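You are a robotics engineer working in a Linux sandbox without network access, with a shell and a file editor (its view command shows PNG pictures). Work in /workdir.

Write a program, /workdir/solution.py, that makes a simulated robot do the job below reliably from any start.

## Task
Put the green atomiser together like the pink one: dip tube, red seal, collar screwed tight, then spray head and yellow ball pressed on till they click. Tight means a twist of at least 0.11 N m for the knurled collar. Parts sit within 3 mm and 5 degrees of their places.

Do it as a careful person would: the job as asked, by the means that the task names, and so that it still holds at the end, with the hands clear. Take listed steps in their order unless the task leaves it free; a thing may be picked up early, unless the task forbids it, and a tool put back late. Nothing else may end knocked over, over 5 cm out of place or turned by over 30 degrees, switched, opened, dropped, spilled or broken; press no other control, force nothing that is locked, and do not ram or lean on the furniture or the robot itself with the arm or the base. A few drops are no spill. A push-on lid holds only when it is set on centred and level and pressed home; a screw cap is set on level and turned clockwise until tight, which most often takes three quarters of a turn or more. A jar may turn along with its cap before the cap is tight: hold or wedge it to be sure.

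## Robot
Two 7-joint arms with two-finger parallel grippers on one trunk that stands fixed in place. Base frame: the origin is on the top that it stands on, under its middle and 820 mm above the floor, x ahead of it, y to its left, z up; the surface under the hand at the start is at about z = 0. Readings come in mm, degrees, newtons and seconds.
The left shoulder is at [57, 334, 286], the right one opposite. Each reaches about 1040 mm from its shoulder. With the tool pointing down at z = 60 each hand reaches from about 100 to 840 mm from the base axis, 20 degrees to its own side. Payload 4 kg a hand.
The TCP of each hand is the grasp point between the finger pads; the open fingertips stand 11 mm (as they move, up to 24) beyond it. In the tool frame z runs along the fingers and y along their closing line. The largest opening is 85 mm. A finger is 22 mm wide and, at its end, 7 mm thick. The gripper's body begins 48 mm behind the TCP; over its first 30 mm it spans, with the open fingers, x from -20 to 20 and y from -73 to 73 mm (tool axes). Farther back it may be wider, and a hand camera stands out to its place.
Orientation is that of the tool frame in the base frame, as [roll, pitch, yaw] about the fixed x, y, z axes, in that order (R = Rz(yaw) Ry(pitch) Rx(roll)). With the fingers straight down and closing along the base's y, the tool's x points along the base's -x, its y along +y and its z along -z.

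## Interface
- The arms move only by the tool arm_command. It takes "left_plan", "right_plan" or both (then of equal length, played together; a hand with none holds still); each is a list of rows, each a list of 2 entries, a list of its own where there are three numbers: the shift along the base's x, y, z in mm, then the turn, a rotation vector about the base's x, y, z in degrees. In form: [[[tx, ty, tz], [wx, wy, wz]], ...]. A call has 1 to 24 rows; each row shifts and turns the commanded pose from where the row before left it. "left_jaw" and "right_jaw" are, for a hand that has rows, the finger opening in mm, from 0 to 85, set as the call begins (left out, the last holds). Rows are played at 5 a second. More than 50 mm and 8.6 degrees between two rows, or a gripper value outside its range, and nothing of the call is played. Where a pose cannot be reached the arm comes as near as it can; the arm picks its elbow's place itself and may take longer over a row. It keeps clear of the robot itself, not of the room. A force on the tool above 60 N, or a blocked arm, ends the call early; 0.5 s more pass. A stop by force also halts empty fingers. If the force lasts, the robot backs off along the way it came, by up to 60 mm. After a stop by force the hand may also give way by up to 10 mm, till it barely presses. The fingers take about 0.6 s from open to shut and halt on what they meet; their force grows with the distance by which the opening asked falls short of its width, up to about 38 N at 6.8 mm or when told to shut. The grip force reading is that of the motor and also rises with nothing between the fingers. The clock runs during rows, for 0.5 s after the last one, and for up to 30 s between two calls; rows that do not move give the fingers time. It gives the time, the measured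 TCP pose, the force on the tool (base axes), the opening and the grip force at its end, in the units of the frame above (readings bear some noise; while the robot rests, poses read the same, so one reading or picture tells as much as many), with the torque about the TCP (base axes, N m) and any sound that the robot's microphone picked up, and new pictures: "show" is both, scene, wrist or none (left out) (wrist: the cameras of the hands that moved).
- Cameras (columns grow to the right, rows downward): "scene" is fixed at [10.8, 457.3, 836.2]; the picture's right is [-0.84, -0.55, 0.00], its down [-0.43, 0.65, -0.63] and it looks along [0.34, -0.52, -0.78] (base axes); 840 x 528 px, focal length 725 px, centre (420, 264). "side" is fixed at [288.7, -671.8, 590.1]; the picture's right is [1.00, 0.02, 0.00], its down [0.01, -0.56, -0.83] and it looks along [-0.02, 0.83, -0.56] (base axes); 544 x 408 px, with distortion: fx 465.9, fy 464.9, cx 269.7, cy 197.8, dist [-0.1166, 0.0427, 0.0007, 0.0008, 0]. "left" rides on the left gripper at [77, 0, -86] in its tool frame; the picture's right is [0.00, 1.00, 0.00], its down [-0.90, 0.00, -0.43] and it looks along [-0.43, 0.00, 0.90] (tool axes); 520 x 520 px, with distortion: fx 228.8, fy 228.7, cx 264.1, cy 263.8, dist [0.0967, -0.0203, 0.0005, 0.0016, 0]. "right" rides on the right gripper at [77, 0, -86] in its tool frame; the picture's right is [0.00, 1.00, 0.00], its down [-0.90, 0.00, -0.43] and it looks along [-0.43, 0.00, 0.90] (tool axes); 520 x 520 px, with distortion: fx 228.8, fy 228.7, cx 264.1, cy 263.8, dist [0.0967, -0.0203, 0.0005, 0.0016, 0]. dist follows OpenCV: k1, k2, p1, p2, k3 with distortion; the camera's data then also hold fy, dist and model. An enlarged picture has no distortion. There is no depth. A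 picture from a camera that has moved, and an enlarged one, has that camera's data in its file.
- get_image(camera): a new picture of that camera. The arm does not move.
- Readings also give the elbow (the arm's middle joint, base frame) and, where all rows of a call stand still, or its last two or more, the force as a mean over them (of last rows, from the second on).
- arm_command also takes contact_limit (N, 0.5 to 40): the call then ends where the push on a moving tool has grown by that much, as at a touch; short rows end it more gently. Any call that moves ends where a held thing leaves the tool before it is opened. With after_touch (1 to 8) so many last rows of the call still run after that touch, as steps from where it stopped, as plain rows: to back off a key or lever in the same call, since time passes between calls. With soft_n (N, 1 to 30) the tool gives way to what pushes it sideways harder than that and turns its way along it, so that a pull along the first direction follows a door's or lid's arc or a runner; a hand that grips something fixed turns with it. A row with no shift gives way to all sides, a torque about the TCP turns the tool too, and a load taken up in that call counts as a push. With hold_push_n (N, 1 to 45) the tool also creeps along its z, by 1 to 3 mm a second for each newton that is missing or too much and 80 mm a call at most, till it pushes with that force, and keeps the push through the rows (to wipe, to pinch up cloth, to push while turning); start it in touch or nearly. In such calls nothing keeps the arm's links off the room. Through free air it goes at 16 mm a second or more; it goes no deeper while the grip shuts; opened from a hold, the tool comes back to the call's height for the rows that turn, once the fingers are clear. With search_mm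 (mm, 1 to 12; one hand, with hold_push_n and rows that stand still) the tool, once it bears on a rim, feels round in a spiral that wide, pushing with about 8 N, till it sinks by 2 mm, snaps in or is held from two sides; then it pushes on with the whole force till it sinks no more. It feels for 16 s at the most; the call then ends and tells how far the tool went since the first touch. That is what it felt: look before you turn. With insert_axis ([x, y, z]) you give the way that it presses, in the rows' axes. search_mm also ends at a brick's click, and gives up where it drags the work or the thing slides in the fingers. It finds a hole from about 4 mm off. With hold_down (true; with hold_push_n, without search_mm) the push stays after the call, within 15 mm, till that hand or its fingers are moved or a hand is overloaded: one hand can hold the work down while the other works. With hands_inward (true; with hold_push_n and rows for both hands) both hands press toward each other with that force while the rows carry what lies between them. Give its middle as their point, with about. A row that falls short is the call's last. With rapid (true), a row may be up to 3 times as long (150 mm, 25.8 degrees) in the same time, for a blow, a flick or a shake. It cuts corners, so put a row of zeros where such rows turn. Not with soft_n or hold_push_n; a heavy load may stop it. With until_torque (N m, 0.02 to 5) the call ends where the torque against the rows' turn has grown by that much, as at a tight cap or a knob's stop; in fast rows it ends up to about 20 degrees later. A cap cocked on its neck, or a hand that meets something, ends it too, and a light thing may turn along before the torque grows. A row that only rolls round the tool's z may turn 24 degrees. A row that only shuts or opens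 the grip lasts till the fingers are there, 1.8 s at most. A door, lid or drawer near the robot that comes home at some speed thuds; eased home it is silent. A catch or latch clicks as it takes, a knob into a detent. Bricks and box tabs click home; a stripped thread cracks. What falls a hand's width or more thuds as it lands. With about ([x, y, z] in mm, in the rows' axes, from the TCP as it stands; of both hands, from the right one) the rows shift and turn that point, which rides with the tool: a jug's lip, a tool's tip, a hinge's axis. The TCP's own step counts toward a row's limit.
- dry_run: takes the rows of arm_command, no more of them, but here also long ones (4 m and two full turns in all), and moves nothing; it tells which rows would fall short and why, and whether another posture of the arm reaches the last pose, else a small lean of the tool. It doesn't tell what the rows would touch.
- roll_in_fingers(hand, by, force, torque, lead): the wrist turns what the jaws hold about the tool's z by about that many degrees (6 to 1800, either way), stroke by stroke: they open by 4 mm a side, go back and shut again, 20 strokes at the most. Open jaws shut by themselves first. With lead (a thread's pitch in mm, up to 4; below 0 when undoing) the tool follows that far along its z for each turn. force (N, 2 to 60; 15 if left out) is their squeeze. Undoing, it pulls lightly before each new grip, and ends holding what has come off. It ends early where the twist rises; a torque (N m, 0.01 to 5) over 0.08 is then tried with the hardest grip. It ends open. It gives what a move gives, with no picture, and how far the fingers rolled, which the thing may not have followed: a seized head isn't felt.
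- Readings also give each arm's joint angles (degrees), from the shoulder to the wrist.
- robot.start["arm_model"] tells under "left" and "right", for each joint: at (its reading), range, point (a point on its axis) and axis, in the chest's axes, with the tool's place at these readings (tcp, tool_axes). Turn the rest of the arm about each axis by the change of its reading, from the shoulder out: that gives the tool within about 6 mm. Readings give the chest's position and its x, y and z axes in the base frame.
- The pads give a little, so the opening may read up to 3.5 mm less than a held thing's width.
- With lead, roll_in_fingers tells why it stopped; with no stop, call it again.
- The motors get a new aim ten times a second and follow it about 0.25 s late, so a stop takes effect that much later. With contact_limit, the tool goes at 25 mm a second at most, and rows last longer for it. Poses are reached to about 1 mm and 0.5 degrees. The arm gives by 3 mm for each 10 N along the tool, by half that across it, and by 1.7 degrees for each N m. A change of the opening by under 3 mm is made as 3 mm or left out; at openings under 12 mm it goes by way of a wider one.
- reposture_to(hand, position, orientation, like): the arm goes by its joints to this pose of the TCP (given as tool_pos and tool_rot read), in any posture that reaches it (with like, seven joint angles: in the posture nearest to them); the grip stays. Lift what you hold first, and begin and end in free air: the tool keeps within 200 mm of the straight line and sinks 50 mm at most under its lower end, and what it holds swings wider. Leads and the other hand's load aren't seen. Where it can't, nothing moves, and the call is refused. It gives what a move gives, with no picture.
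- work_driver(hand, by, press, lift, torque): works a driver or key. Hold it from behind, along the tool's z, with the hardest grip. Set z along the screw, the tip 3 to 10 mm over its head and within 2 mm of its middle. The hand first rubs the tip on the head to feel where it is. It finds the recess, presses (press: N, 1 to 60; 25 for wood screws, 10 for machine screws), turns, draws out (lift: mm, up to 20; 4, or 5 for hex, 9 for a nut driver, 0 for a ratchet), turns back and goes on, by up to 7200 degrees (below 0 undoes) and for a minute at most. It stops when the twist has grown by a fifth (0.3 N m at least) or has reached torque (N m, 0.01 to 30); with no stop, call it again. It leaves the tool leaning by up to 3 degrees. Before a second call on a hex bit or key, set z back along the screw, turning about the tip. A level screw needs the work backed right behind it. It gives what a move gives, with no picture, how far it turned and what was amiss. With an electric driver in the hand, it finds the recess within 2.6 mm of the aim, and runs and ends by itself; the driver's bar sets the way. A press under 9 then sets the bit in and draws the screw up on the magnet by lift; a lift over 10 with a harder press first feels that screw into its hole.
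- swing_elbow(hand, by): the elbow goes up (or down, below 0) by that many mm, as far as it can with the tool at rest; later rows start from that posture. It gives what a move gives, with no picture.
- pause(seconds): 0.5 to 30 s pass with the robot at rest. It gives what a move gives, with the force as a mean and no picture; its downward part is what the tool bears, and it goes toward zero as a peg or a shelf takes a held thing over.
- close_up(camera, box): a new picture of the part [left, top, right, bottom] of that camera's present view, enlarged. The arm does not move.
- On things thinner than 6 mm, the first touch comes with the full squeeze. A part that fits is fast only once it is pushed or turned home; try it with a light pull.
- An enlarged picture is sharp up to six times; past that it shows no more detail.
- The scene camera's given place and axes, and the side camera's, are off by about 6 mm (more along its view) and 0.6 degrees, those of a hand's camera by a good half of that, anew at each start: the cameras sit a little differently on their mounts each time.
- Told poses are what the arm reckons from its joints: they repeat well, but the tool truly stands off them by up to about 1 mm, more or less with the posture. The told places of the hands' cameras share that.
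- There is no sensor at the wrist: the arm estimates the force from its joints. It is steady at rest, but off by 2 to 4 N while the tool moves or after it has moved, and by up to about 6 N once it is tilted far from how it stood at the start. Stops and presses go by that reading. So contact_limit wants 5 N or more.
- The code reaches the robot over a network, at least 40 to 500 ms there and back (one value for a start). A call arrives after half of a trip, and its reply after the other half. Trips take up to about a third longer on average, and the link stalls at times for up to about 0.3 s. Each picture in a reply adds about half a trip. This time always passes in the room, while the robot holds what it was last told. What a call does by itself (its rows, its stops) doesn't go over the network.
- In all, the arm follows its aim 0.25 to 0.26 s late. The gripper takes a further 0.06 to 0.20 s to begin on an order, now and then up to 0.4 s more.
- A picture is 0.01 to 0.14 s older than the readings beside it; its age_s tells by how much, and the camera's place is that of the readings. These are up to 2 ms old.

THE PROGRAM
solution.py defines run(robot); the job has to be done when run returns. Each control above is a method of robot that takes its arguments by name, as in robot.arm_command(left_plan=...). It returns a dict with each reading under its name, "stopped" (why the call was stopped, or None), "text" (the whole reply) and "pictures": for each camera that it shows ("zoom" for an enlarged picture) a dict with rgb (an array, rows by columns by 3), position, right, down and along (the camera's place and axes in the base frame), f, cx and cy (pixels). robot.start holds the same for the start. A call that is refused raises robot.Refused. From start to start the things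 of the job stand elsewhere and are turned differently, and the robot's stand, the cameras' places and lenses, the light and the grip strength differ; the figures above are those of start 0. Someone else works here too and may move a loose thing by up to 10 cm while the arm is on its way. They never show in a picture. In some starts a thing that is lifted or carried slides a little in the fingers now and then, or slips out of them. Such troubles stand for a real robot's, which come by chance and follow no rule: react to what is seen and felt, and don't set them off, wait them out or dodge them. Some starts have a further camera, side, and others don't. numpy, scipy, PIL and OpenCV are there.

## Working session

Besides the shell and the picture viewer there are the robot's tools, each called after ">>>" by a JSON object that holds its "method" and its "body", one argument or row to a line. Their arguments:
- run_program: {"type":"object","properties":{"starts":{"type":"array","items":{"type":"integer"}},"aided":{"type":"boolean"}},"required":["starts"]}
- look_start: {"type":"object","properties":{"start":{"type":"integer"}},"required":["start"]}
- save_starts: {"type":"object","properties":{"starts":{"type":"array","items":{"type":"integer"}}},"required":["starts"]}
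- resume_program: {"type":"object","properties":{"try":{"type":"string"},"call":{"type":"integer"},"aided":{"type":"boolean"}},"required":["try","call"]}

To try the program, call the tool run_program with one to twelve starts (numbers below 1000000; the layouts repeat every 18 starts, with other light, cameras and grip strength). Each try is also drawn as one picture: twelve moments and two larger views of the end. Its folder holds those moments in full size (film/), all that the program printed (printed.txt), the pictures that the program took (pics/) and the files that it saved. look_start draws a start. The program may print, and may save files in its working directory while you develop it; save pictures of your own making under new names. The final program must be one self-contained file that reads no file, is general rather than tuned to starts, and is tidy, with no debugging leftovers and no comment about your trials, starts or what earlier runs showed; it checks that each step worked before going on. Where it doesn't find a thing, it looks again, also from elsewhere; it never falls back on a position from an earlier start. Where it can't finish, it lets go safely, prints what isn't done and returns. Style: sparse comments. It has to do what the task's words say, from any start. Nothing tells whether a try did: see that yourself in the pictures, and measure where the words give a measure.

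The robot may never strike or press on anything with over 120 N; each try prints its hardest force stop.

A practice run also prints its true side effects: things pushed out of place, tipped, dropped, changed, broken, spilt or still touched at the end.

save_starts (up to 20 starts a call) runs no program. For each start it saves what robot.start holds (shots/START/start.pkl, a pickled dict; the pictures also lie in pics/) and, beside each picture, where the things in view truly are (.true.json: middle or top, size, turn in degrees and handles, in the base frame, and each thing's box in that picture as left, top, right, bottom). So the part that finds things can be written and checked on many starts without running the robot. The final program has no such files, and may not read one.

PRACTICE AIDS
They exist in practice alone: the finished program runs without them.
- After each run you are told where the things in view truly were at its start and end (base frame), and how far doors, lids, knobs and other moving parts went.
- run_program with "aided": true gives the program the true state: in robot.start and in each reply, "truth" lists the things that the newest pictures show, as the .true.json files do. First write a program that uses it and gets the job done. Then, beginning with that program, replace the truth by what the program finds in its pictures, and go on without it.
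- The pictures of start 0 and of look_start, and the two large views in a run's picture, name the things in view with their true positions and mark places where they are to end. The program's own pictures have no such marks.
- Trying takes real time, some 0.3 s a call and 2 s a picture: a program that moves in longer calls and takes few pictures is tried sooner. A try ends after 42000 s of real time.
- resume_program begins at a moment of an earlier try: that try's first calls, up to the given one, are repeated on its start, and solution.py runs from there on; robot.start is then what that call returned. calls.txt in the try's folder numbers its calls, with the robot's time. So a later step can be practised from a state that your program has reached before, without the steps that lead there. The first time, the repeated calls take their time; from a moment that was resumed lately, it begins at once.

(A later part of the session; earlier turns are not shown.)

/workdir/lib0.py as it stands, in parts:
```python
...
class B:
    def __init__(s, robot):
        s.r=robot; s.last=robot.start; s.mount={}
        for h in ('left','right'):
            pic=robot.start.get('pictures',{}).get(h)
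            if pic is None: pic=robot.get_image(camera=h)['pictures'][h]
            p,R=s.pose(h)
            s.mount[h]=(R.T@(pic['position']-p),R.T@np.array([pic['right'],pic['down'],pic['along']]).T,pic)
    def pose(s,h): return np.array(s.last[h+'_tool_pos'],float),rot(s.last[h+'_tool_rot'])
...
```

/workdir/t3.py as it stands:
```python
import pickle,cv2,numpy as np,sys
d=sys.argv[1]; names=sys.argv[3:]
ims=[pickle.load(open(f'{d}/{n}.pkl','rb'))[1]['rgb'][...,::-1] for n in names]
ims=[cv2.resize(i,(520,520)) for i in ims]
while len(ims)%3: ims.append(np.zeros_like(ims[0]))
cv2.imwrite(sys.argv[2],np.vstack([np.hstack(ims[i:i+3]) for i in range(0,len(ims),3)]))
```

>>> {"method": "run_program", "body": {
  "starts": [8],
  "aided": true
}}

```text
start 8: the program ran to its end; ended at 87 s after 69 calls; force stops 0; side effects: none; picture: runs/004_start8/film.png
truly, at the start (base frame, mm): dip tube middle [333.0, 169.0, 56.0], turned -89.0 degrees; neck seal middle [307.0, 243.0, 26.0], turned -89.0 degrees; knurled collar middle [222.0, 217.0, 21.0], turned -89.0 degrees; spray head middle [273.0, -137.0, 26.0], turned -89.0 degrees; squeeze ball middle [230.0, -212.0, 36.0], turned -89.0 degrees; wax warmer plug middle [630.0, 209.0, 260.0], turned -89.0 degrees; make-up lamp switch middle [635.0, -80.0, 375.0], turned to 50.0 degrees (shut 0.0, open 50.0); nail lamp button middle [524.0, -118.0, 109.0], slid to -0.0 (shut 0.0, open 3.0); toothbrush charger plug middle [638.0, -190.0, 260.0], turned -89.0 degrees; nail lamp plug middle [634.0, 10.0, 260.0], turned -89.0 degrees; roller heater lid middle [494.0, 372.0, 102.0], turned to -0.0 degrees (shut 0.0, open 95.0); wax heat dial middle [401.0, 145.0, 40.0], turned to 0.0 degrees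 (shut 0.0, open 140.0); finished pink atomiser middle [335.0, -206.0, 92.0], turned -89.0 degrees; green atomiser bottle middle [282.0, -52.0, 49.0], turned -89.0 degrees; wax warmer middle [489.0, 147.0, 38.0], turned -89.0 degrees; roller heater switch middle [425.0, 296.0, 28.0], turned to -0.0 degrees (shut 0.0, open 50.0)
truly, at the end (base frame, mm): dip tube middle [333.0, 169.0, 56.0], turned -89.0 degrees; neck seal middle [307.0, 243.0, 26.0], turned -89.0 degrees; knurled collar middle [222.0, 217.0, 21.0], turned -89.0 degrees; spray head middle [273.0, -137.0, 26.0], turned -89.0 degrees; squeeze ball middle [230.0, -212.0, 36.0], turned -89.0 degrees; finished pink atomiser middle [335.0, -206.0, 92.0], turned -89.0 degrees; green atomiser bottle middle [282.0, -52.0, 49.0], turned -89.0 degrees; lavender oil bottle pump middle [376.0, -560.0, 157.0], slid to -0.0 (shut 0.0, open 14.0); atomiser work board middle [276.0, 18.0, 35.0], turned -89.0 degrees; lavender oil bottle middle [382.0, -560.0, 67.0], turned -89.0 degrees; nail lamp button middle [524.0, -118.0, 109.0], slid to -0.0 (shut 0.0, open 3.0); oil diffuser lid middle [516.0, -543.0, 108.0], turned to -0.0 degrees (shut 0.0, open 100.0); curling wand switch middle [259.0, -378.0, 44.0], turned to -0.0 degrees (shut 0.0, open 50.0); oil diffuser plug middle [643.0, -480.0, 260.0], turned -89.0 degrees; nail lamp middle [503.0, -63.0, 53.0], turned -89.0 degrees; rechargeable cell middle [364.0, -377.0, 8.0], turned -69.0 degrees
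truly, parts that move: make-up lamp switch turns from 0 (shut) to 50 (open) degrees: 50 at the start, 50 to 50 on the way, 50 at the end; nail lamp button slides from 0 (shut) to 3 (open) mm: -0 at the start, -0 to -0 on the way, -0 at the end; roller heater lid turns from 0 (shut) to 95 (open) degrees: -0 at the start, -0 to -0 on the way, -0 at the end; wax heat dial turns from 0 (shut) to 140 (open) degrees: 0 at the start, 0 to 0 on the way, 0 at the end; roller heater switch turns from 0 (shut) to 50 (open) degrees: -0 at the start, -0 to -0 on the way, -0 at the end; ultrasonic cleaner lid turns from 0 (shut) to 100 (open) degrees: -0 at the start, -0 to -0 on the way, -0 at the end; hair dryer switch turns from 0 (shut) to 50 (open) degrees: -0 at the start, -0 to -0 on the way, -0 at the end; cleaner start button slides from 0 (shut) to 3 (open) mm: -0 at the start, -0 to -0 on the way, -0 at the end
, -56, 79, 36, 77, 96] None ["left joints allow a turn about the tool's z of: [100.0, -340.0]"]
     err [-0.4 -0.9 -0.5]
70.3 l [264.2, -135.1, 120.2] [-179.7, 0.2, 169.9] F [-2.2, -0.1, 2.7] T [0.14, -0.32, -0.26] gap 85.3 0.2 J [38, 49, -52, 88, 42, 63, 91] None ["left joints allow a turn about the tool's z of: [100.0, -340.0]"]
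     err [0.1 0.3 0.2]
72.3 l [264.2, -135.3, 219.4] [-179.7, 0.2, 169.9] F [-0.8, -2.2, 2.4] T [0.33, -0.3, -0.29] gap 85.3 0.1 J [36, 43, -57, 80, 36, 76, 96] None ["left joints allow a turn about the tool's z of: [100.0, -340.0]"]
     err [ 0.  -0.2 -0.6]
74.0 l [218.6, -146.7, 219.8] [-179.7, 29.9, -169.5] F [-0.2, 1.3, 0.7] T [-0.18, -0.09, -0.4] gap 85.3 0.0 J [66, 39, -39, 85, 52, 82, 52] None ["left joints allow a turn about the tool's z of: [130.0, -260.0]"]
     err [-0.4 -0.2 -0.2]
75.9 l [219.7, -145.9, 103.9] [179.9, 30.1, -170.2] F [-1.1, 0.9, 1.6] T [-0.28, 0.14, -0.42] gap 85.3 0.1 J [69, 48, -34, 92, 58, 71, 41] None ["left joints allow a turn about the tool's z of: [140.0, -250.0]"]
     err [0.7 0.6 1. ]
77.9 l [218.9, -145.9, 218.9] [179.9, 30.1, -170.2] F [-1.8, 0.3, 1.5] T [-0.03, 0.01, -0.27] gap 85.3 0.0 J [66, 39, -39, 85, 52, 82, 52] None ["left joints allow a turn about the tool's z of: [130.0, -260.0]"]
     err [-0.8  0.  -1.1]
79.6 l [153.7, -168.6, 219.5] [-179.8, 30.1, 150.1] F [0.8, -1.2, 0.7] T [0.22, 0.01, -0.19] gap 85.3 0.1 J [62, 32, -49, 101, 62, 65, 72] None ["left joints allow a turn about the tool's z of: [110.0, -310.0]"]
     err [-0.4 -0.4 -0.5]
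81.5 l [155.0, -168.6, 136.7] [-179.9, 30.0, 150.1] F [-2.8, -0.1, 1.9] T [-0.05, -0.41, -0.05] gap 85.3 0.0 J [67, 40, -43, 107, 72, 58, 60] None ["left joints allow a turn about the tool's z of: [120.0, -280.0]"]
     err [ 0.9 -0.4  1.2]
83.7 l [154.8, -168.0, 259.8] [-179.9, 30.0, 150.0] F [-1.1, -0.3, 0.2] T [-0.09, -0.2, -0.13] gap 85.3 0.1 J [60, 29, -52, 97, 58, 69, 78] None ["left joints allow a turn about the tool's z of: [100.0, -270.0]"]
     err [-0.2  0.6 -0.2]
85.2 l [266.5, -137.7, 259.3] [179.9, 50.0, 135.0] F [-2.4, -1.8, 0.9] T [0.3, -0.34, 0.11] gap 85.3 0.0 J [52, 17, -37, 125, 96, 39, 61] None ["left joints allow a turn about the tool's z of: [110.0, -230.0]"]
     err [ 0.2 -0.4 -0.7]
86.3 l [265.7, -137.4, 180.7] [179.8, 50.0, 134.9] F [-3.2, -0.4, 2.8] T [0.22, -0.25, 0.13] gap 85.3 0.1 J [54, 30, -38, 130, 115, 50, 40] None ["left joints allow a turn about the tool's z of: [200.0, -230.0]"]
     err [-0.6 -0.1  0.2]
```

```bash
cd /workdir; grep -v "err" runs/004_start8/printed.txt | sed 's/joints allow a turn about the tool.s z of//' | cut -c1-190 | awk 'NR%3==1' | head -14; grep err runs/004_start8/printed.txt | tr -d '\n' | tr -s ' '; python3 t3.py runs/004_start8 v/a.png tube0 seal0 collar0 head1 ball0 pink0 pink1 hand0 hand1
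```

```text
4.1 l [350.5, 519.4, 320.7] [-180.0, 0.0, 180.0] F [-2.0, -0.7, 1.1] T [0.09, -0.51, -0.17] gap 85.3 0.1 J [-92, 35, -97, 96, 35, 89, 172] None ["left : [30.0, -360.0]"]
9.2 r [293.2, -57.6, 135.1] [179.8, 0.1, 149.6] F [0.0, -0.3, -0.2] T [-0.03, 0.16, 0.03] gap 85.3 0.1 J [42, 21, -9, 117, 5, 42, 95] None ["right : [350.0, -150.0]"]
13.0 r [283.0, -64.2, 134.5] [-179.8, -0.2, 89.9] F [-0.6, -0.2, -0.1] T [0.03, -0.17, 0.1] gap 85.3 0.0 J [54, 20, 6, 120, -4, 41, 44] None ["right : [290.0, -210.0]"]
19.1 r [271.5, -32.4, 207.8] [179.8, 0.0, 119.9] F [0.0, -1.0, 0.6] T [0.06, -0.1, -0.12] gap 85.3 0.0 J [55, 14, 0, 110, 0, 56, 66] None ["right : [290.0, -180.0]"]
23.7 r [273.5, -56.8, 135.1] [-179.8, 25.0, -150.1] F [0.6, -1.3, 1.4] T [0.01, 0.14, 0.11] gap 85.3 0.1 J [74, 12, 12, 141, 64, 12, 85] None ["right : [360.0, -100.0]"]
28.9 r [300.8, -50.3, 220.9] [179.6, 0.1, -179.8] F [0.6, 0.9, -1.1] T [-0.23, 0.19, -0.19] gap 85.3 0.0 J [31, 15, -22, 107, 7, 58, 124] None ["right : [320.0, -120.0]"]
33.9 r [323.3, 153.1, 220.0] [179.7, 34.9, -120.4] F [2.8, -0.5, 0.4] T [0.08, 0.35, 0.24] gap 85.3 0.1 J [43, 22, -25, 112, 40, 17, 141] None ["right : [360.0, -60.0]"]
38.3 r [336.8, 169.9, 220.1] [-179.9, 0.0, 179.8] F [-1.2, -0.3, 0.6] T [-0.02, -0.13, 0.05] gap 85.3 0.1 J [52, 41, -19, 65, 13, 76, 110] None ["right : [320.0, -80.0]"]
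43.0 r [290.2, 214.2, 221.1] [179.7, 19.8, -120.6] F [-0.2, 0.4, 0.7] T [-0.12, -0.14, -0.03] gap 85.3 0.1 J [49, 33, -32, 86, 29, 48, 150] None ["right : [360.0, -50.0]"]
47.7 r [310.2, 244.8, 220.4] [-179.9, -0.1, -149.8] F [0.3, -1.5, -0.5] T [0.14, -0.05, -0.03] gap 85.3 0.1 J [57, 51, -26, 47, 20, 86, 134] None ["right : [340.0, -50.0]"]
52.9 r [207.3, 190.7, 221.2] [-179.9, 29.8, -120.1] F [1.0, -0.2, 0.3] T [-0.03, 0.09, 0.11] gap 85.3 0.1 J [61, 22, -25, 107, 42, 31, 126] None ["right : [360.0, -70.0]"]
58.2 r [300.0, 99.4, 259.9] [179.9, 0.1, 179.9] F [-0.3, -1.2, -0.8] T [0.06, 0.0, 0.1] gap 85.3 0.0 J [47, 29, -22, 79, 11, 74, 110] None ["right : [340.0, -100.0]"]
69.0 l [263.7, -136.3, 219.5] [179.6, -0.2, 169.8] F [-1.0, -1.3, 1.9] T [0.19, -0.21, -0.37] gap 85.3 0.1 J [37, 43, -56, 79, 36, 77, 96] None ["left : [100.0, -340.0]"]
74.0 l [218.6, -146.7, 219.8] [-179.7, 29.9, -169.5] F [-0.2, 1.3, 0.7] T [-0.18, -0.09, -0.4] gap 85.3 0.0 J [66, 39, -39, 85, 52, 82, 52] None ["left : [130.0, -260.0]"]
 err [ 0.5 -0.6 0.7] err [-0.6 -0.9 0.4] err [ 0.2 0.5 -0.2] err [0.4 0.6 0.1] err [-0.2 -0.5 -0.4] err [-0.4 0.1 0.9] err [ 1. 0.3 -0.5] err [-0.2 -1.1 0.5] err [0.3 0. 0.6] err [0.4 0.6 0.8] err [-0.2 -0.6 -0.6] err [ 0.4 0.9 -0.1] err [-0.4 -0.1 -0.6] err [-0.1 0.1 1. ] err [-0.1 0.2 -0.5] err [ 0.8 -0.3 0.9] err [ 0.2 0.3 -1. ] err [ 0. -0.1 0.8] err [-0.8 -0.3 0. ] err [ 0.6 -0.2 -0.1] err [ 0.1 0.7 -0.6] err [-0.2 0.2 0.1] err [ 0.1 -0.6 0.9] err [ 0.3 0.7 -0.6] err [-0.4 -0.5 1.1] err [-0.1 0.2 -0.7] err [ 0.2 0.4 -0.8] err [-0.4 -0.5 0.4] err [-0. 0.4 -0.4] err [-0.2 -0.2 -0.5] err [0.6 0. 1.2] err [-0.7 -0.5 -1.2] err [0.8 0.5 0.3] err [ 0. -0.6 -0.1] err [-0.8 0.6 0.3] err [-0.8 0.9 -0.3] err [-0.4 -0.9 -0.5] err [0.1 0.3 0.2] err [ 0. -0.2 -0.6] err [-0.4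 -0.2 -0.2] err [0.7 0.6 1. ] err [-0.8 0. -1.1] err [-0.4 -0.4 -0.5] err [ 0.9 -0.4 1.2] err [-0.2 0.6 -0.2] err [ 0.2 -0.4 -0.7] err [-0.6 -0.1 0.2]
```

View /workdir/v/a.png

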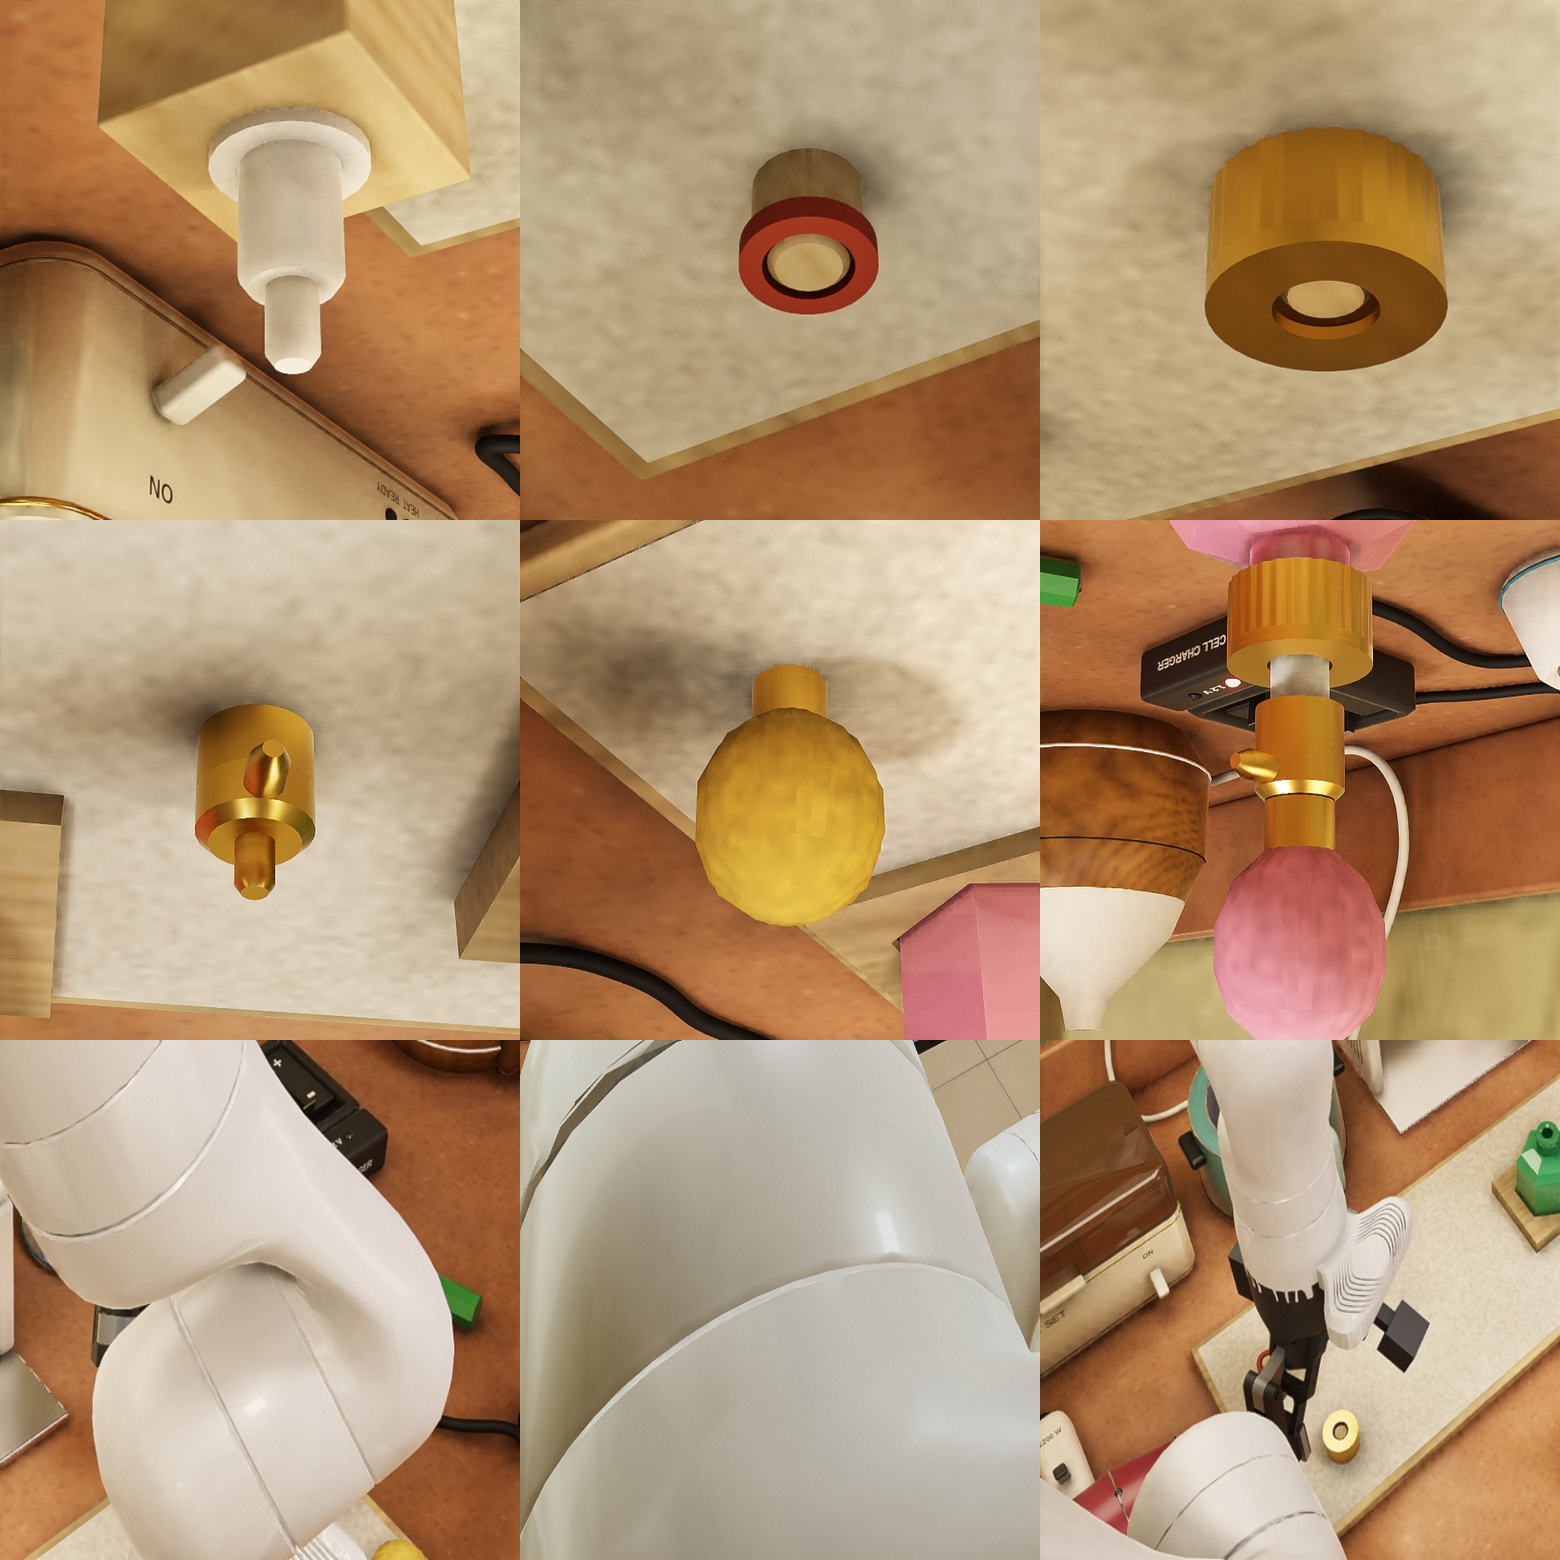

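```bash
cd /workdir; cat > fit0.py <<'E'
import numpy as np, cv2, pickle
from scipy.spatial.transform import Rotation as Rot
from scipy.optimize import least_squares
from scipy.ndimage import map_coordinates, gaussian_filter1d

class View:
    def __init__(s,pic,pose):
        s.rgb=pic['rgb']; s.f=pic['f']; s.c=np.array([pic['cx'],pic['cy']]); s.pose=pose
        s.p0=np.array(pic['position'],float); A=np.array([pic['right'],pic['down'],pic['along']]).T
        s.A0=Rot.from_matrix(A).as_matrix(); s.set(np.zeros(6))
        s.img=cv2.GaussianBlur(np.sqrt(s.rgb.astype(np.float32)+8)*16,(0,0),0.8)
    def set(s,m):
        R=s.pose[1]; s.p=s.p0+R@m[:3]; s.A=R@Rot.from_rotvec(m[3:],degrees=True).as_matrix()@R.T@s.A0
    def px(s,P):
        q=(P-s.p)@s.A
        return s.c+s.f*q[...,:2]/q[...,2:]-0.5
def load(f):
    pose,z,_,_=pickle.load(open(f,'rb')); return View(z,pose)

def inside(prof,Q,shrink=0.15):
    r=np.hypot(Q[...,0],Q[...,1]); z=Q[...,2]
    ins=np.zeros(r.shape,bool)
    for (r0,z0),(r1,z1) in zip(prof,np.roll(prof,-1,0)):
        if z0!=z1:
            ins^=((z0>z)!=(z1>z))&(r<r0+(z-z0)*(r1-r0)/(z1-z0))
    return ins
def contour(prof,eye,step=1.0):
    """samples: (vertex i, vertex j, blend, angle, tangent)"""
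    prof=np.array(prof,float); out=[]
    az=np.arctan2(eye[1],eye[0]); D=np.hypot(eye[0],eye[1])
    for i,(r,z) in enumerate(prof):
        if r>0:
            n=max(16,int(2*np.pi*r/step))
            for a in np.arange(n)*2*np.pi/n: out.append((i,i,0,a))
        j=(i+1)%len(prof); r1,z1=prof[j]
        if r>0 and r1>0 and z1>z:
            nr,nz=z1-z,r-r1
            c=(nr*r-nz*(eye[2]-z))/(nr*D+1e-9)
            if abs(c)<1:
                n=max(1,int(np.hypot(nr,nz)/step))
                for sg in(1,-1):
                    for t in (np.arange(n)+.5)/n: out.append((i,j,t,az+sg*np.arccos(c)))
    S=np.array(out); P,T=pts(prof,S)
    d=eye-P; d/=np.linalg.norm(d,axis=1)[:,None]
    Q=P[:,None]+d[:,None]*np.arange(0.6,50,0.4)[None,:,None]
    return S[~inside(prof,Q).any(1)]
def pts(prof,S):
    prof=np.array(prof,float)
    a,b=prof[S[:,0].astype(int)],prof[S[:,1].astype(int)]
    rz=a+(b-a)*S[:,2:3]; c,s=np.cos(S[:,3]),np.sin(S[:,3])
    P=np.c_[rz[:,0]*c,rz[:,0]*s,rz[:,1]]
    T=np.where((S[:,0]==S[:,1])[:,None],np.c_[-s,c,0*c],np.c_[(b-a)[:,0]*c,(b-a)[:,0]*s,(b-a)[:,1]])
    return P,T/np.linalg.norm(T,axis=1)[:,None]
def normals(v,P,T):
    u=v.px(P); t=v.px(P+.1*T)-u; t/=np.linalg.norm(t,axis=1)[:,None]+1e-12
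    return u,np.c_[-t[:,1],t[:,0]]
def edges(v,P,T,reach):
    u,n=normals(v,P,T); t=np.c_[n[:,1],-n[:,0]]
    k=np.arange(-reach-1,reach+1.01,.5)
    q=u[:,None,None]+n[:,None,None]*k[None,:,None,None]+t[:,None,None]*np.array([-2,0,2.])[None,None,:,None]
    val=cv2.remap(v.img,q[...,0].reshape(len(u),-1).astype(np.float32),q[...,1].reshape(len(u),-1).astype(np.float32),cv2.INTER_LINEAR,borderMode=cv2.BORDER_REPLICATE).reshape(len(u),len(k),3,3).mean(2)
    g=np.linalg.norm(val[:,2:]-val[:,:-2],axis=2); k=k[1:-1]
    pk=(g[:,1:-1]>=g[:,2:])&(g[:,1:-1]>g[:,:-2])
    sc=np.where(pk,np.sqrt(g[:,1:-1])*np.exp(-.5*(k[1:-1]/(.7*reach))**2),0)
    i=sc.argmax(1)+1; r=np.arange(len(u))
    a,b,c=g[r,i-1],g[r,i],g[r,i+1]
    off=k[i]+.25*(a-c)/np.minimum(a-2*b+c,-1e-6)
    w=np.clip((b-2)/6,0,1)*(sc.max(1)>0)*((u>3)&(u<np.array(v.rgb.shape[1::-1])-4)).all(1)
    return u+n*np.where(w>0,off,0)[:,None],n,w
def coarse(v,prof,C,span=6):
    S=contour(prof,v.p-C); P,T=pts(prof,S)
    gx=cv2.Sobel(v.img,cv2.CV_32F,1,0)/8; gy=cv2.Sobel(v.img,cv2.CV_32F,0,1)/8
    J=[cv2.GaussianBlur((a*b).sum(2),(0,0),1.2) for a,b in((gx,gx),(gx,gy),(gy,gy))]
    nrm=J[0]+J[2]+16; F=np.dstack([(J[0]-J[2])/nrm,2*J[1]/nrm])
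    _,n=normals(v,P+C,T); n2=np.c_[n[:,0]**2-n[:,1]**2,2*n[:,0]*n[:,1]]
    g=np.arange(-span,span+.01,.25); D=np.array([(x,y,0) for x in g for y in g])
    u=v.px(P[None]+C+D[:,None]).astype(np.float32)
    sc=(cv2.remap(F,u[...,0],u[...,1],cv2.INTER_LINEAR)*n2).sum(2).mean(1)
    return C+D[sc.argmax()],sc.max()
def draw(v,prof,C,R=np.eye(3),k=2):
    im=cv2.resize(v.rgb[...,::-1],None,fx=k,fy=k,interpolation=cv2.INTER_CUBIC)
    S=contour(prof,R.T@(v.p-C)); P,T=pts(prof,S)
    for u in v.px(P@R.T+C): cv2.circle(im,tuple(np.round(((u+.5)*k-.5)*8).astype(int)),8,(255,0,0),-1,cv2.LINE_AA,3)
    return im
def solve(items,x0,model,prior,reaches=(8,5,3,3,2)):
    """items: views; model(x,i)->(mount,prof,C)"""
    x=np.array(x0,float)
    for reach in reaches:
        obs=[]
        for i,v in enumerate(items):
            m,prof,C=model(x,i); v.set(m); S=contour(prof,v.p-C,.7); P,T=pts(prof,S)
            obs.append((S,)+edges(v,P+C,T,reach))
        def res(x):
            out=[]
            for i,v in enumerate(items):
                m,prof,C=model(x,i); v.set(m); S,e,n,w=obs[i]
                out.append(w*((v.px(pts(prof,S)[0]+C)-e)*n).sum(1))
            return np.concatenate(out+[prior(x)])
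        r=least_squares(res,x,loss='soft_l1' if reach>3 else 'cauchy',f_scale=reach/4); x=r.x
    res(x)
    return x,np.median(np.abs(r.fun[r.fun!=0]))
E
cat > t4.py <<'E'
from fit0 import *
np.set_printoptions(precision=2,suppress=True)
d='runs/004_start8/'
V=[load(d+f'neck{i}.pkl') for i in range(7)]
def neck(g): return [(g[0],-6),(g[0],-g[1]),(g[2],0),(g[3],0),(g[4],-g[5]),(g[4],-6)]
g0=[10.8,1.2,9.6,6,5,1.2]
Cs=[]
for v in V:
    C,s=coarse(v,neck(g0),np.array([282,-52,86.])); Cs.append(C); print(C,s)
ims=[draw(v,neck(g0),C)[260:780,260:780] for v,C in zip(V,Cs)]
cv2.imwrite('v/a.png',np.vstack([np.hstack(ims[:3]),np.hstack(ims[4:7])]))
E
python3 t4.py
```

```text
[280.5 -49.   86. ] 0.5605299335825583
[284. -49.  86.] 0.44500868360396484
[286.75 -51.5   86.  ] 0.4503698167049009
[285.5 -55.   86. ] 0.5639194320099529
[285.25 -48.5   86.  ] 0.5243199927414879
[279.   -49.75  86.  ] 0.5000411554633174
[279.75 -49.5   86.  ] 0.5283250184704684
```

View /workdir/v/a.png

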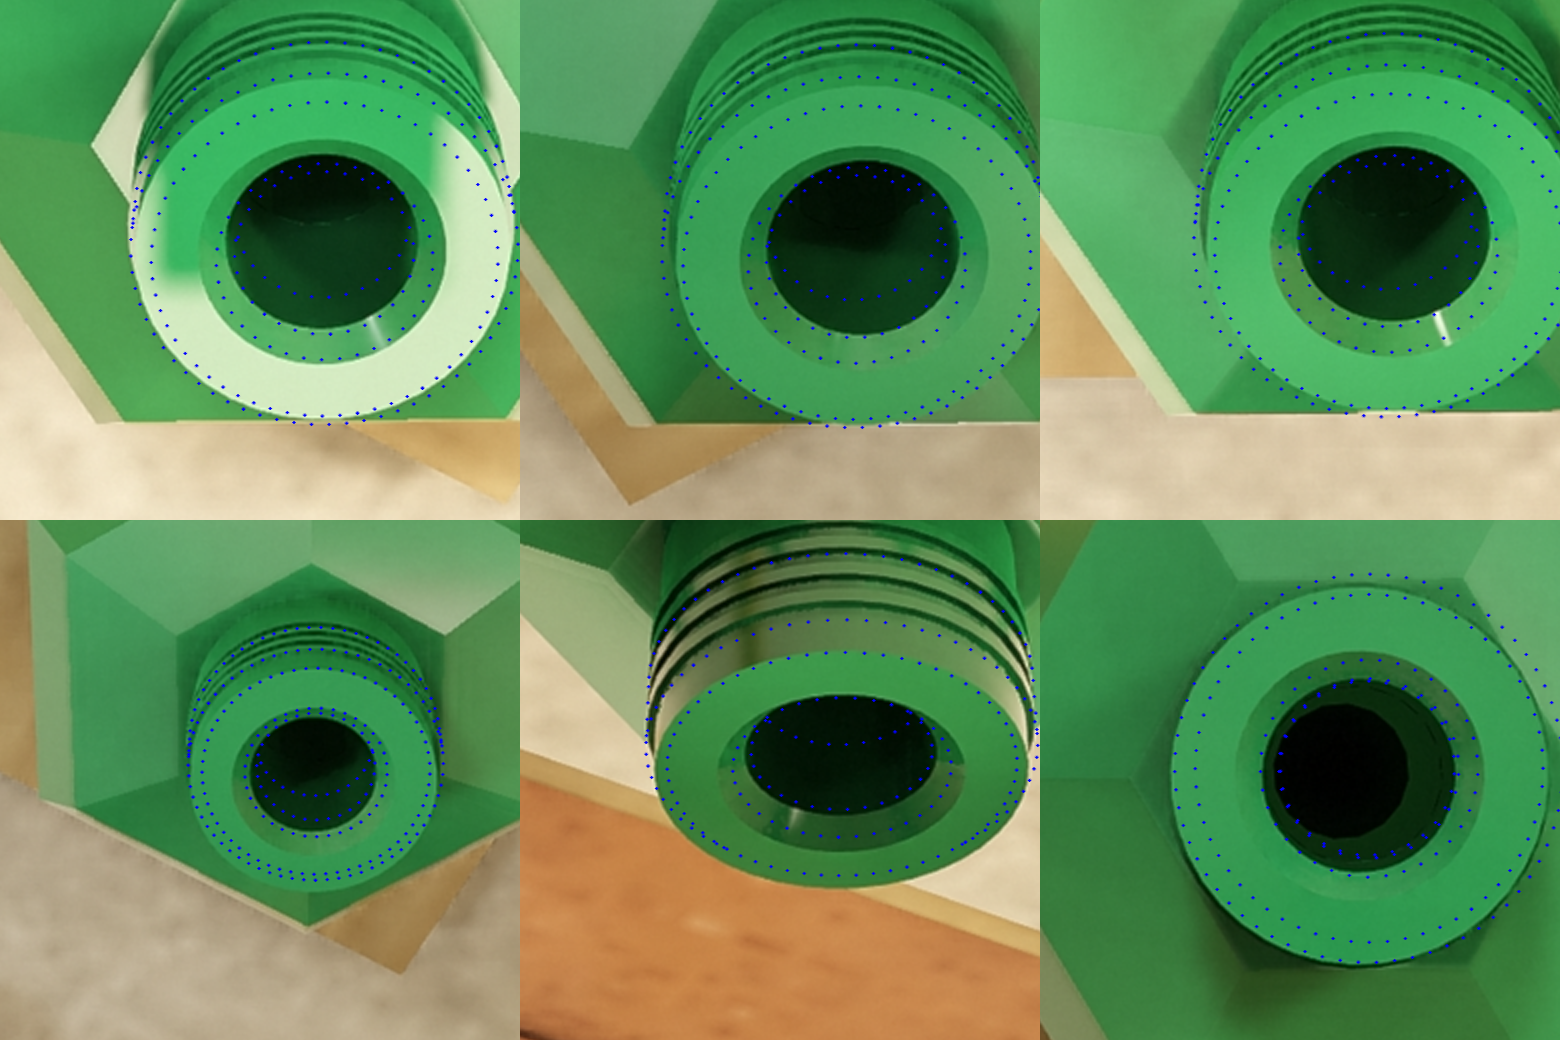

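```bash
cd /workdir; python3 - <<'E'
import re
s=open('fit0.py').read()
s=s.replace("""    for i,(r,z) in enumerate(prof):
        if r>0:
""","""    flag=prof[:,2]; prof=prof[:,:2]
    for i,(r,z) in enumerate(prof):
        if int(flag[i])&1:
""").replace("if r>0 and r1>0 and z1>z:","if int(flag[i])&2:").replace("    prof=np.array(prof,float)\n    a,b","    prof=np.array(prof,float)[:,:2]\n    a,b")
open('fit0.py','w').write(s)
E
cat > t4.py <<'E'
from fit0 import *
np.set_printoptions(precision=2,suppress=True,linewidth=150)
d='runs/004_start8/'
V=[load(d+f'neck{i}.pkl') for i in range(7)]
def neck(g): return [(g[0],-9,0),(g[0],0,1),(g[1],0,1),(g[2],-g[3],1),(g[2],-9,0)]
g0=[10.3,6.8,5.3,1.5]
obs=[]
for v in V:
    C,s=coarse(v,neck(g0),np.array([282,-52,86.])); 
    x,e=solve([v],C,lambda x,i:(np.zeros(6),neck(g0),x),lambda x:x[:1]*0)
    print(C,s,x,e); obs.append(v.px(x))
def res(x):
    o=[]
    for v,u in zip(V,obs):
        v.set(x[:6]); o.append(v.px(np.r_[x[6:8],86])-u)
    return np.concatenate(o+[x[:3]/3*1,x[3:6]/.35*1])
r=least_squares(res,np.r_[np.zeros(6),282,-52]); print(r.x,r.fun)
x,e=solve(V,np.r_[r.x,86,g0],lambda x,i:(x[:6],neck(x[9:]),x[6:9]),lambda x:np.r_[x[:3]/3,x[3:6]/.35])
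print(x,e)
for v in V:
    y,e=solve([v],x[6:9],lambda y,i:(x[:6],neck(x[9:]),y),lambda x:x[:1]*0)
    y2,e2=solve([v],x[6:8],lambda y,i:(x[:6],neck(x[9:]),np.r_[y,x[8]]),lambda x:x[:1]*0); print(y,e,y2,e2)
np.save('mountR8.npy',x[:6])
ims=[draw(v,neck(x[9:]),x[6:9])[260:780,300:820] for v in V]
cv2.imwrite('v/a.png',np.vstack([np.hstack(ims[:3]),np.hstack(ims[4:7])]))
E
python3 t4.py
```

```text
[280.  -49.5  86. ] 0.8807383630539417 [279.67 -49.66  87.04] 0.08978382154427392
[283.75 -48.5   86.  ] 0.7949958097692172 [283.43 -48.28  86.96] 0.09087949868475374
[287. -51.  86.] 0.7775109299866557 [287.05 -50.56  86.82] 0.07251203214195551
[286. -55.  86.] 0.9574298084041047 [286.3  -54.72  86.78] 0.08482916672861163
[285.5 -49.5  86. ] 0.7797853831993264 [284.93 -48.45  88.32] 0.05559490917968752
[279.5 -49.5  86. ] 0.8807586784375869 [279.74 -49.35  85.77] 0.15754890879815292
[280.25 -49.75  86.  ] 0.8191080491166948 [280.39 -49.79  87.52] 0.11793654029228734
[ -0.56  -4.3   -1.32  -0.17  -0.01  -0.02 283.09 -52.24] [-1.09 -0.33  1.55 -0.19 -1.37  0.57  0.35 -0.1   0.38 -0.02 -3.11 -0.05  3.34  0.12 -0.19 -1.43 -0.44 -0.47 -0.03 -0.07]
[ -0.03  -4.73  -2.59  -0.54   0.03   0.5  283.07 -52.17  86.01  10.56   6.96   5.44   1.53] 0.2732074958480841
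[283.   -52.24  86.2 ] 0.07988097563908539 [283.07 -52.19] 0.11938964167822186
[282.94 -52.44  86.12] 0.10346909368588264 [282.99 -52.45] 0.11005970165728067
[283.17 -52.16  86.  ] 0.11279321568067488 [283.17 -52.16] 0.10870634487958877
[283.01 -52.18  85.91] 0.10679134779191252 [283.05 -52.16] 0.11624221611575625
[283.15 -52.29  85.72] 0.08268968183552641 [283.07 -52.18] 0.09576963699683202
[283.26 -51.81  85.71] 0.2954937744125261 [282.95 -52.01] 0.30113426841103064
[283.28 -52.66  86.1 ] 0.1305967982508607 [283.28 -52.65] 0.1284535911178562
```

```bash
cd /workdir; cat > t5.py <<'E'
from fit0 import *
np.set_printoptions(precision=2,suppress=True,linewidth=150)
d='runs/004_start8/'
mR=np.load('mountR8.npy')
def tube(g): return [(0,-g[0],0),(g[1],-g[0],3),(g[1],-g[2],1),(g[3],-g[2],2),(g[3],-g[4],2),(g[5],-g[6],0),(g[7],-g[6],2),(g[7],-g[8],2),(g[9],0,1),(0,0,0)]
def seal(g): return [(g[0],-g[1],0),(g[2],-g[1],3),(g[2],0,1),(g[0],0,1)]
def collar(g): return [(g[0],-g[1],0),(g[2],-g[1],3),(g[2],0,1),(g[0],0,1)]
def head(g): return [(0,-g[0],0),(g[1],-g[0],3),(g[1],-g[2],3),(g[3],-g[4],1),(g[5],-g[4],2),(g[5],-g[6],2),(g[7],0,1),(0,0,0)]
ims=[]
for names,fn,g0,C0,m in [(['tube0','tube1'],tube,[30,9.5,28,6,11.5,5,10,3,2,2],[334,169,98],mR),(['seal0','seal1'],seal,[6.7,4,10],[308,243,28],mR),(['collar0','collar1'],collar,[6.7,17,15],[223,217,29],mR),(['head0','head1'],head,[28,9,12,7,10,3,1.5,2],[277,-137,40],np.zeros(6))]:
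    V=[load(d+n+'.pkl') for n in names]; Cs=[]
    for v in V:
        v.set(m); C,s=coarse(v,fn(g0),np.array(C0,float),8); Cs.append(C); print(C,s)
    k=len(V)
    x0=np.r_[np.concatenate(Cs),g0]
    x,e=solve(V,x0,lambda x,i:(m,fn(x[3*k:]),x[3*i:3*i+3]),lambda x:np.r_[(x[2:3*k:3]-C0[2])*30,(x[3*k:]-g0)*.3])
    print(names,x,e)
    ims+=[draw(v,fn(x[3*k:]),x[3*i:3*i+3])[180:820,260:780] for i,v in enumerate(V)]
cv2.imwrite('v/a.png',np.vstack([np.hstack(ims[:4]),np.hstack(ims[4:8])]))
E
python3 t5.py
```

```text
[335.  171.5  98. ] 0.6189173517597059
[334.75 168.5   98.  ] 0.5800661493442383
['tube0', 'tube1'] [334.73 171.17  98.   334.94 168.62  98.    29.53   9.66  27.51   6.11  12.44   4.49  10.37   2.91   2.93   1.65] 0.22888447966312492
[307.  242.5  28. ] 0.9383586740896394
[307.75 243.25  28.  ] 0.9289251125039626
['seal0', 'seal1'] [307.27 242.9   27.4  307.77 243.24  28.     6.54   4.01   9.82] 0.11069805399785326
[223.25 216.75  29.  ] 0.8666435355966138
[223.25 216.25  29.  ] 0.8354953958849414
['collar0', 'collar1'] [223.51 217.24  28.54 223.37 216.34  29.     6.74  17.01  15.07] 0.29788546220356926
[ 280.25 -138.     40.  ] 0.6577240917343989
[ 282.25 -136.25   40.  ] 0.6269862215546059
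['head0', 'head1'] [ 279.49 -137.77   39.99  280.01 -136.69   40.01   27.65    8.93   10.57    6.94    8.49    3.02    1.61    1.99] 0.16715334239562776
```

View /workdir/v/a.png

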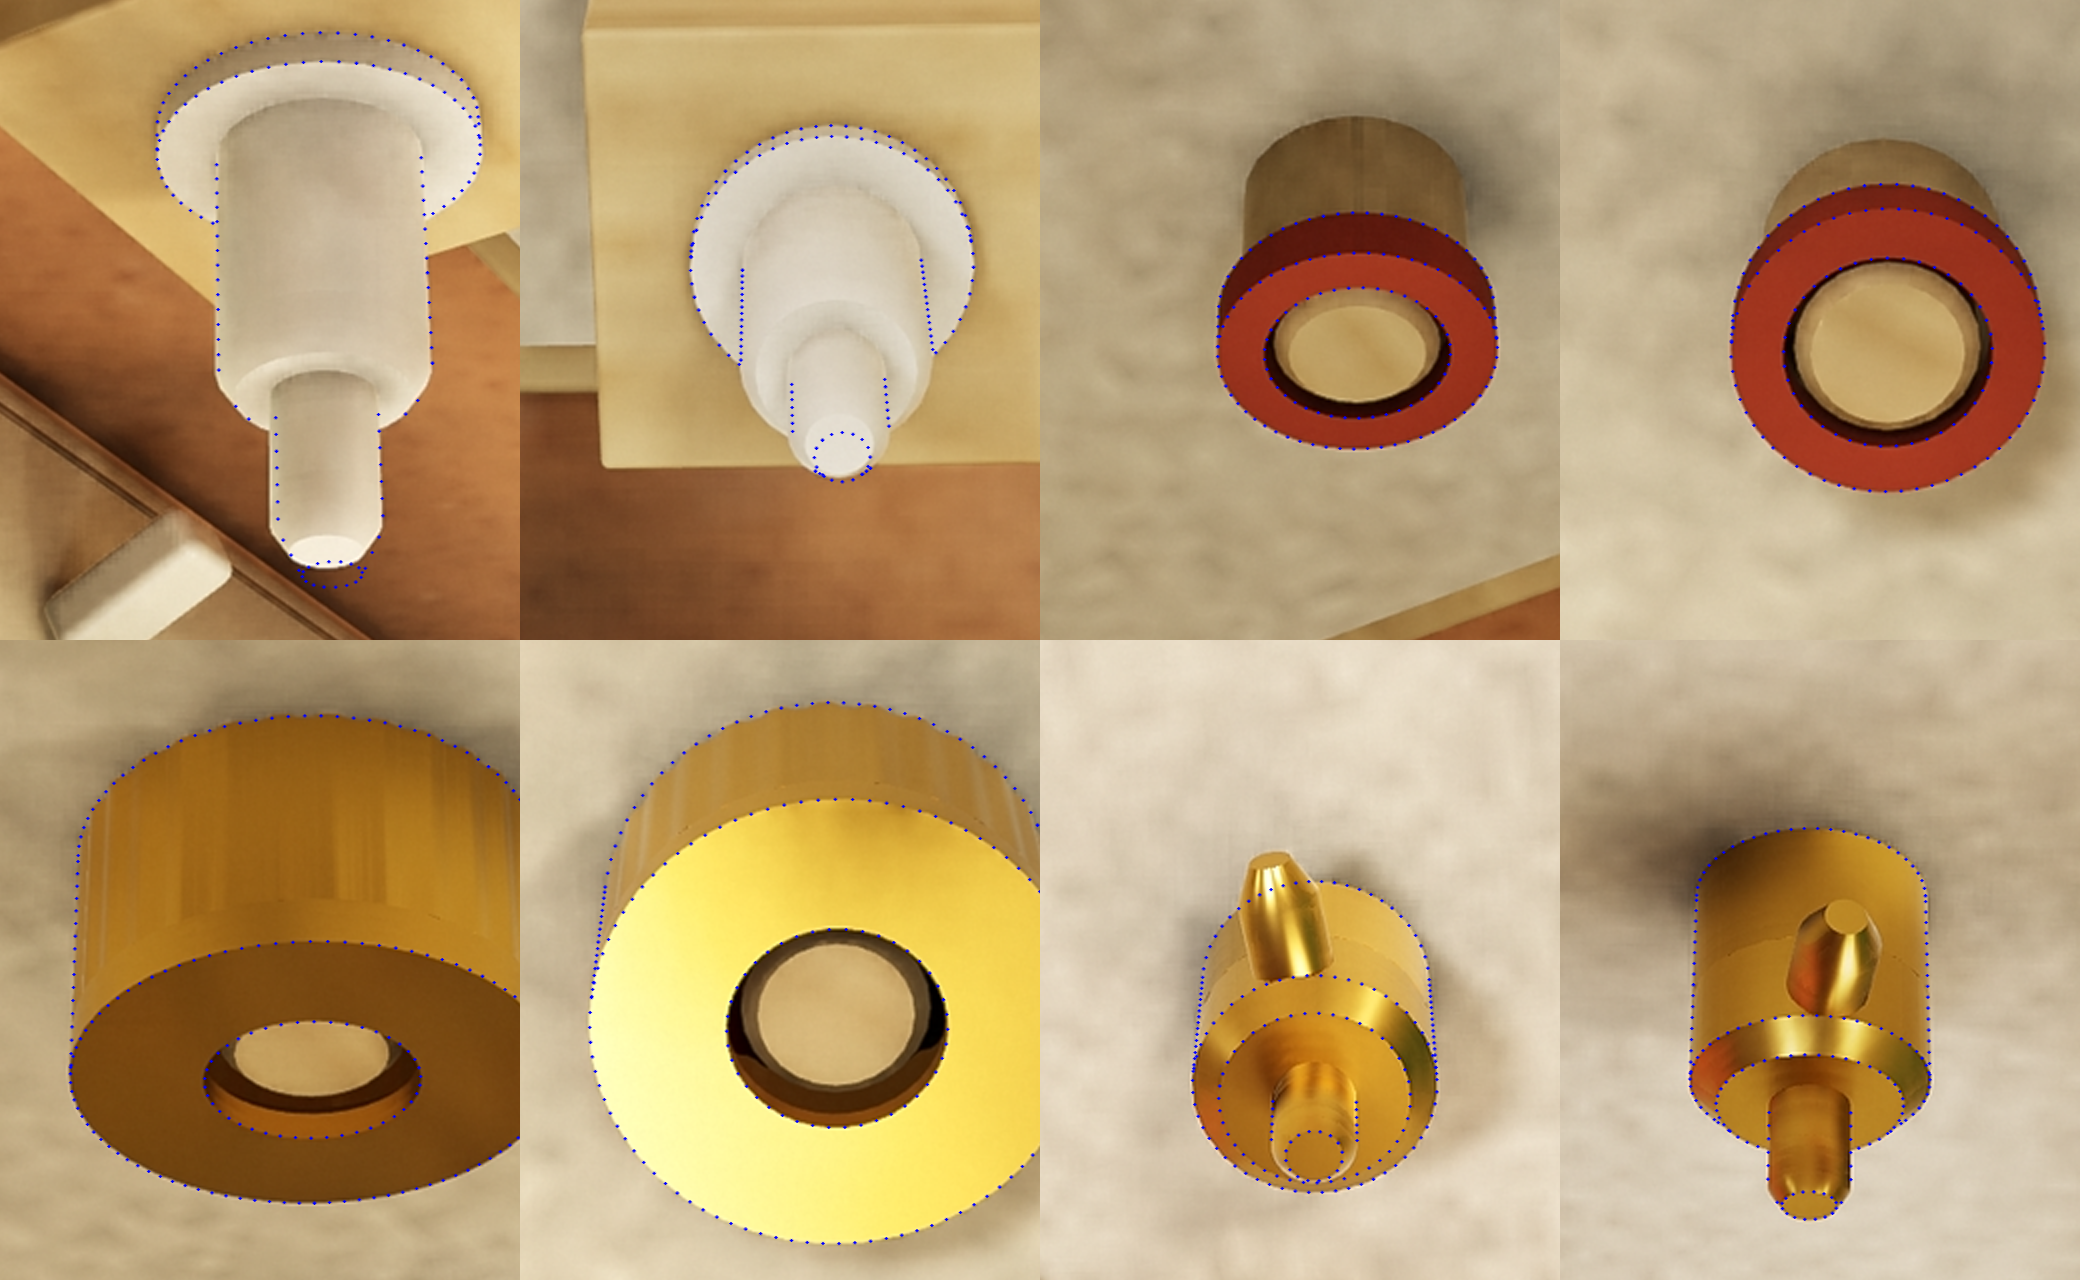

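```bash
cd /workdir; cat > t5.py <<'E'
from fit0 import *
np.set_printoptions(precision=2,suppress=True,linewidth=150)
d='runs/004_start8/'
mR=np.load('mountR8.npy')
def tube(g): return [(0,0,0),(g[0],0,3),(g[0],g[1],1),(g[2],g[1],2),(g[2],g[3],3),(g[4],g[5],0),(g[6],g[5],2),(g[6],g[7],2),(g[8],g[9],1),(0,g[9],0)]
def ball(g):
    out=[(0,0,0),(g[0],0,3),(g[0],g[1],0)]
    for t in np.linspace(-62,90,20): out.append((g[2]*np.cos(np.radians(t)),g[3]+g[4]*np.sin(np.radians(t)),2))
    out[-1]=(0,out[-1][1],0)
    return out
ims=[]
for names,fn,g0,C0,m in [(['tube0','tube1'],tube,[9.5,2,6,16.5,4.5,18,3,26.5,2,28],[334,169,70],mR),(['ball0'],ball,[7,12,16,29,19],[232,-212,12],np.zeros(6))]:
    V=[load(d+n+'.pkl') for n in names]; Cs=[]
    for v in V:
        v.set(m); C,s=coarse(v,fn(g0),np.array(C0,float),8); Cs.append(C); print(C,s)
    k=len(V)
    x0=np.r_[np.concatenate(Cs),g0]
    x,e=solve(V,x0,lambda x,i:(m,fn(x[3*k:]),x[3*i:3*i+3]),lambda x:np.r_[(x[2:3*k:3]-C0[2])*30,(x[3*k:]-g0)*.3])
    print(names,x,e)
    ims+=[draw(v,fn(x[3*k:]),x[3*i:3*i+3])[200:840,280:800] for i,v in enumerate(V)]
cv2.imwrite('v/a.png',np.hstack(ims))
E
python3 t5.py
```

```text
[333.75 169.25  70.  ] 0.6631148170960528
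[334.25 168.5   70.  ] 0.5966455505653999
['tube0', 'tube1'] [333.77 169.24  70.   334.29 168.58  70.     9.58   2.01   6.07  16.51   4.96  18.24   2.95  25.93   2.15  27.64] 0.26805062024355736
[ 233.5  -212.25   12.  ] 0.5624947634561314
['ball0'] [ 233.83 -212.51   12.      6.78   12.     16.67   28.97   19.99] 0.24999495626743518
```

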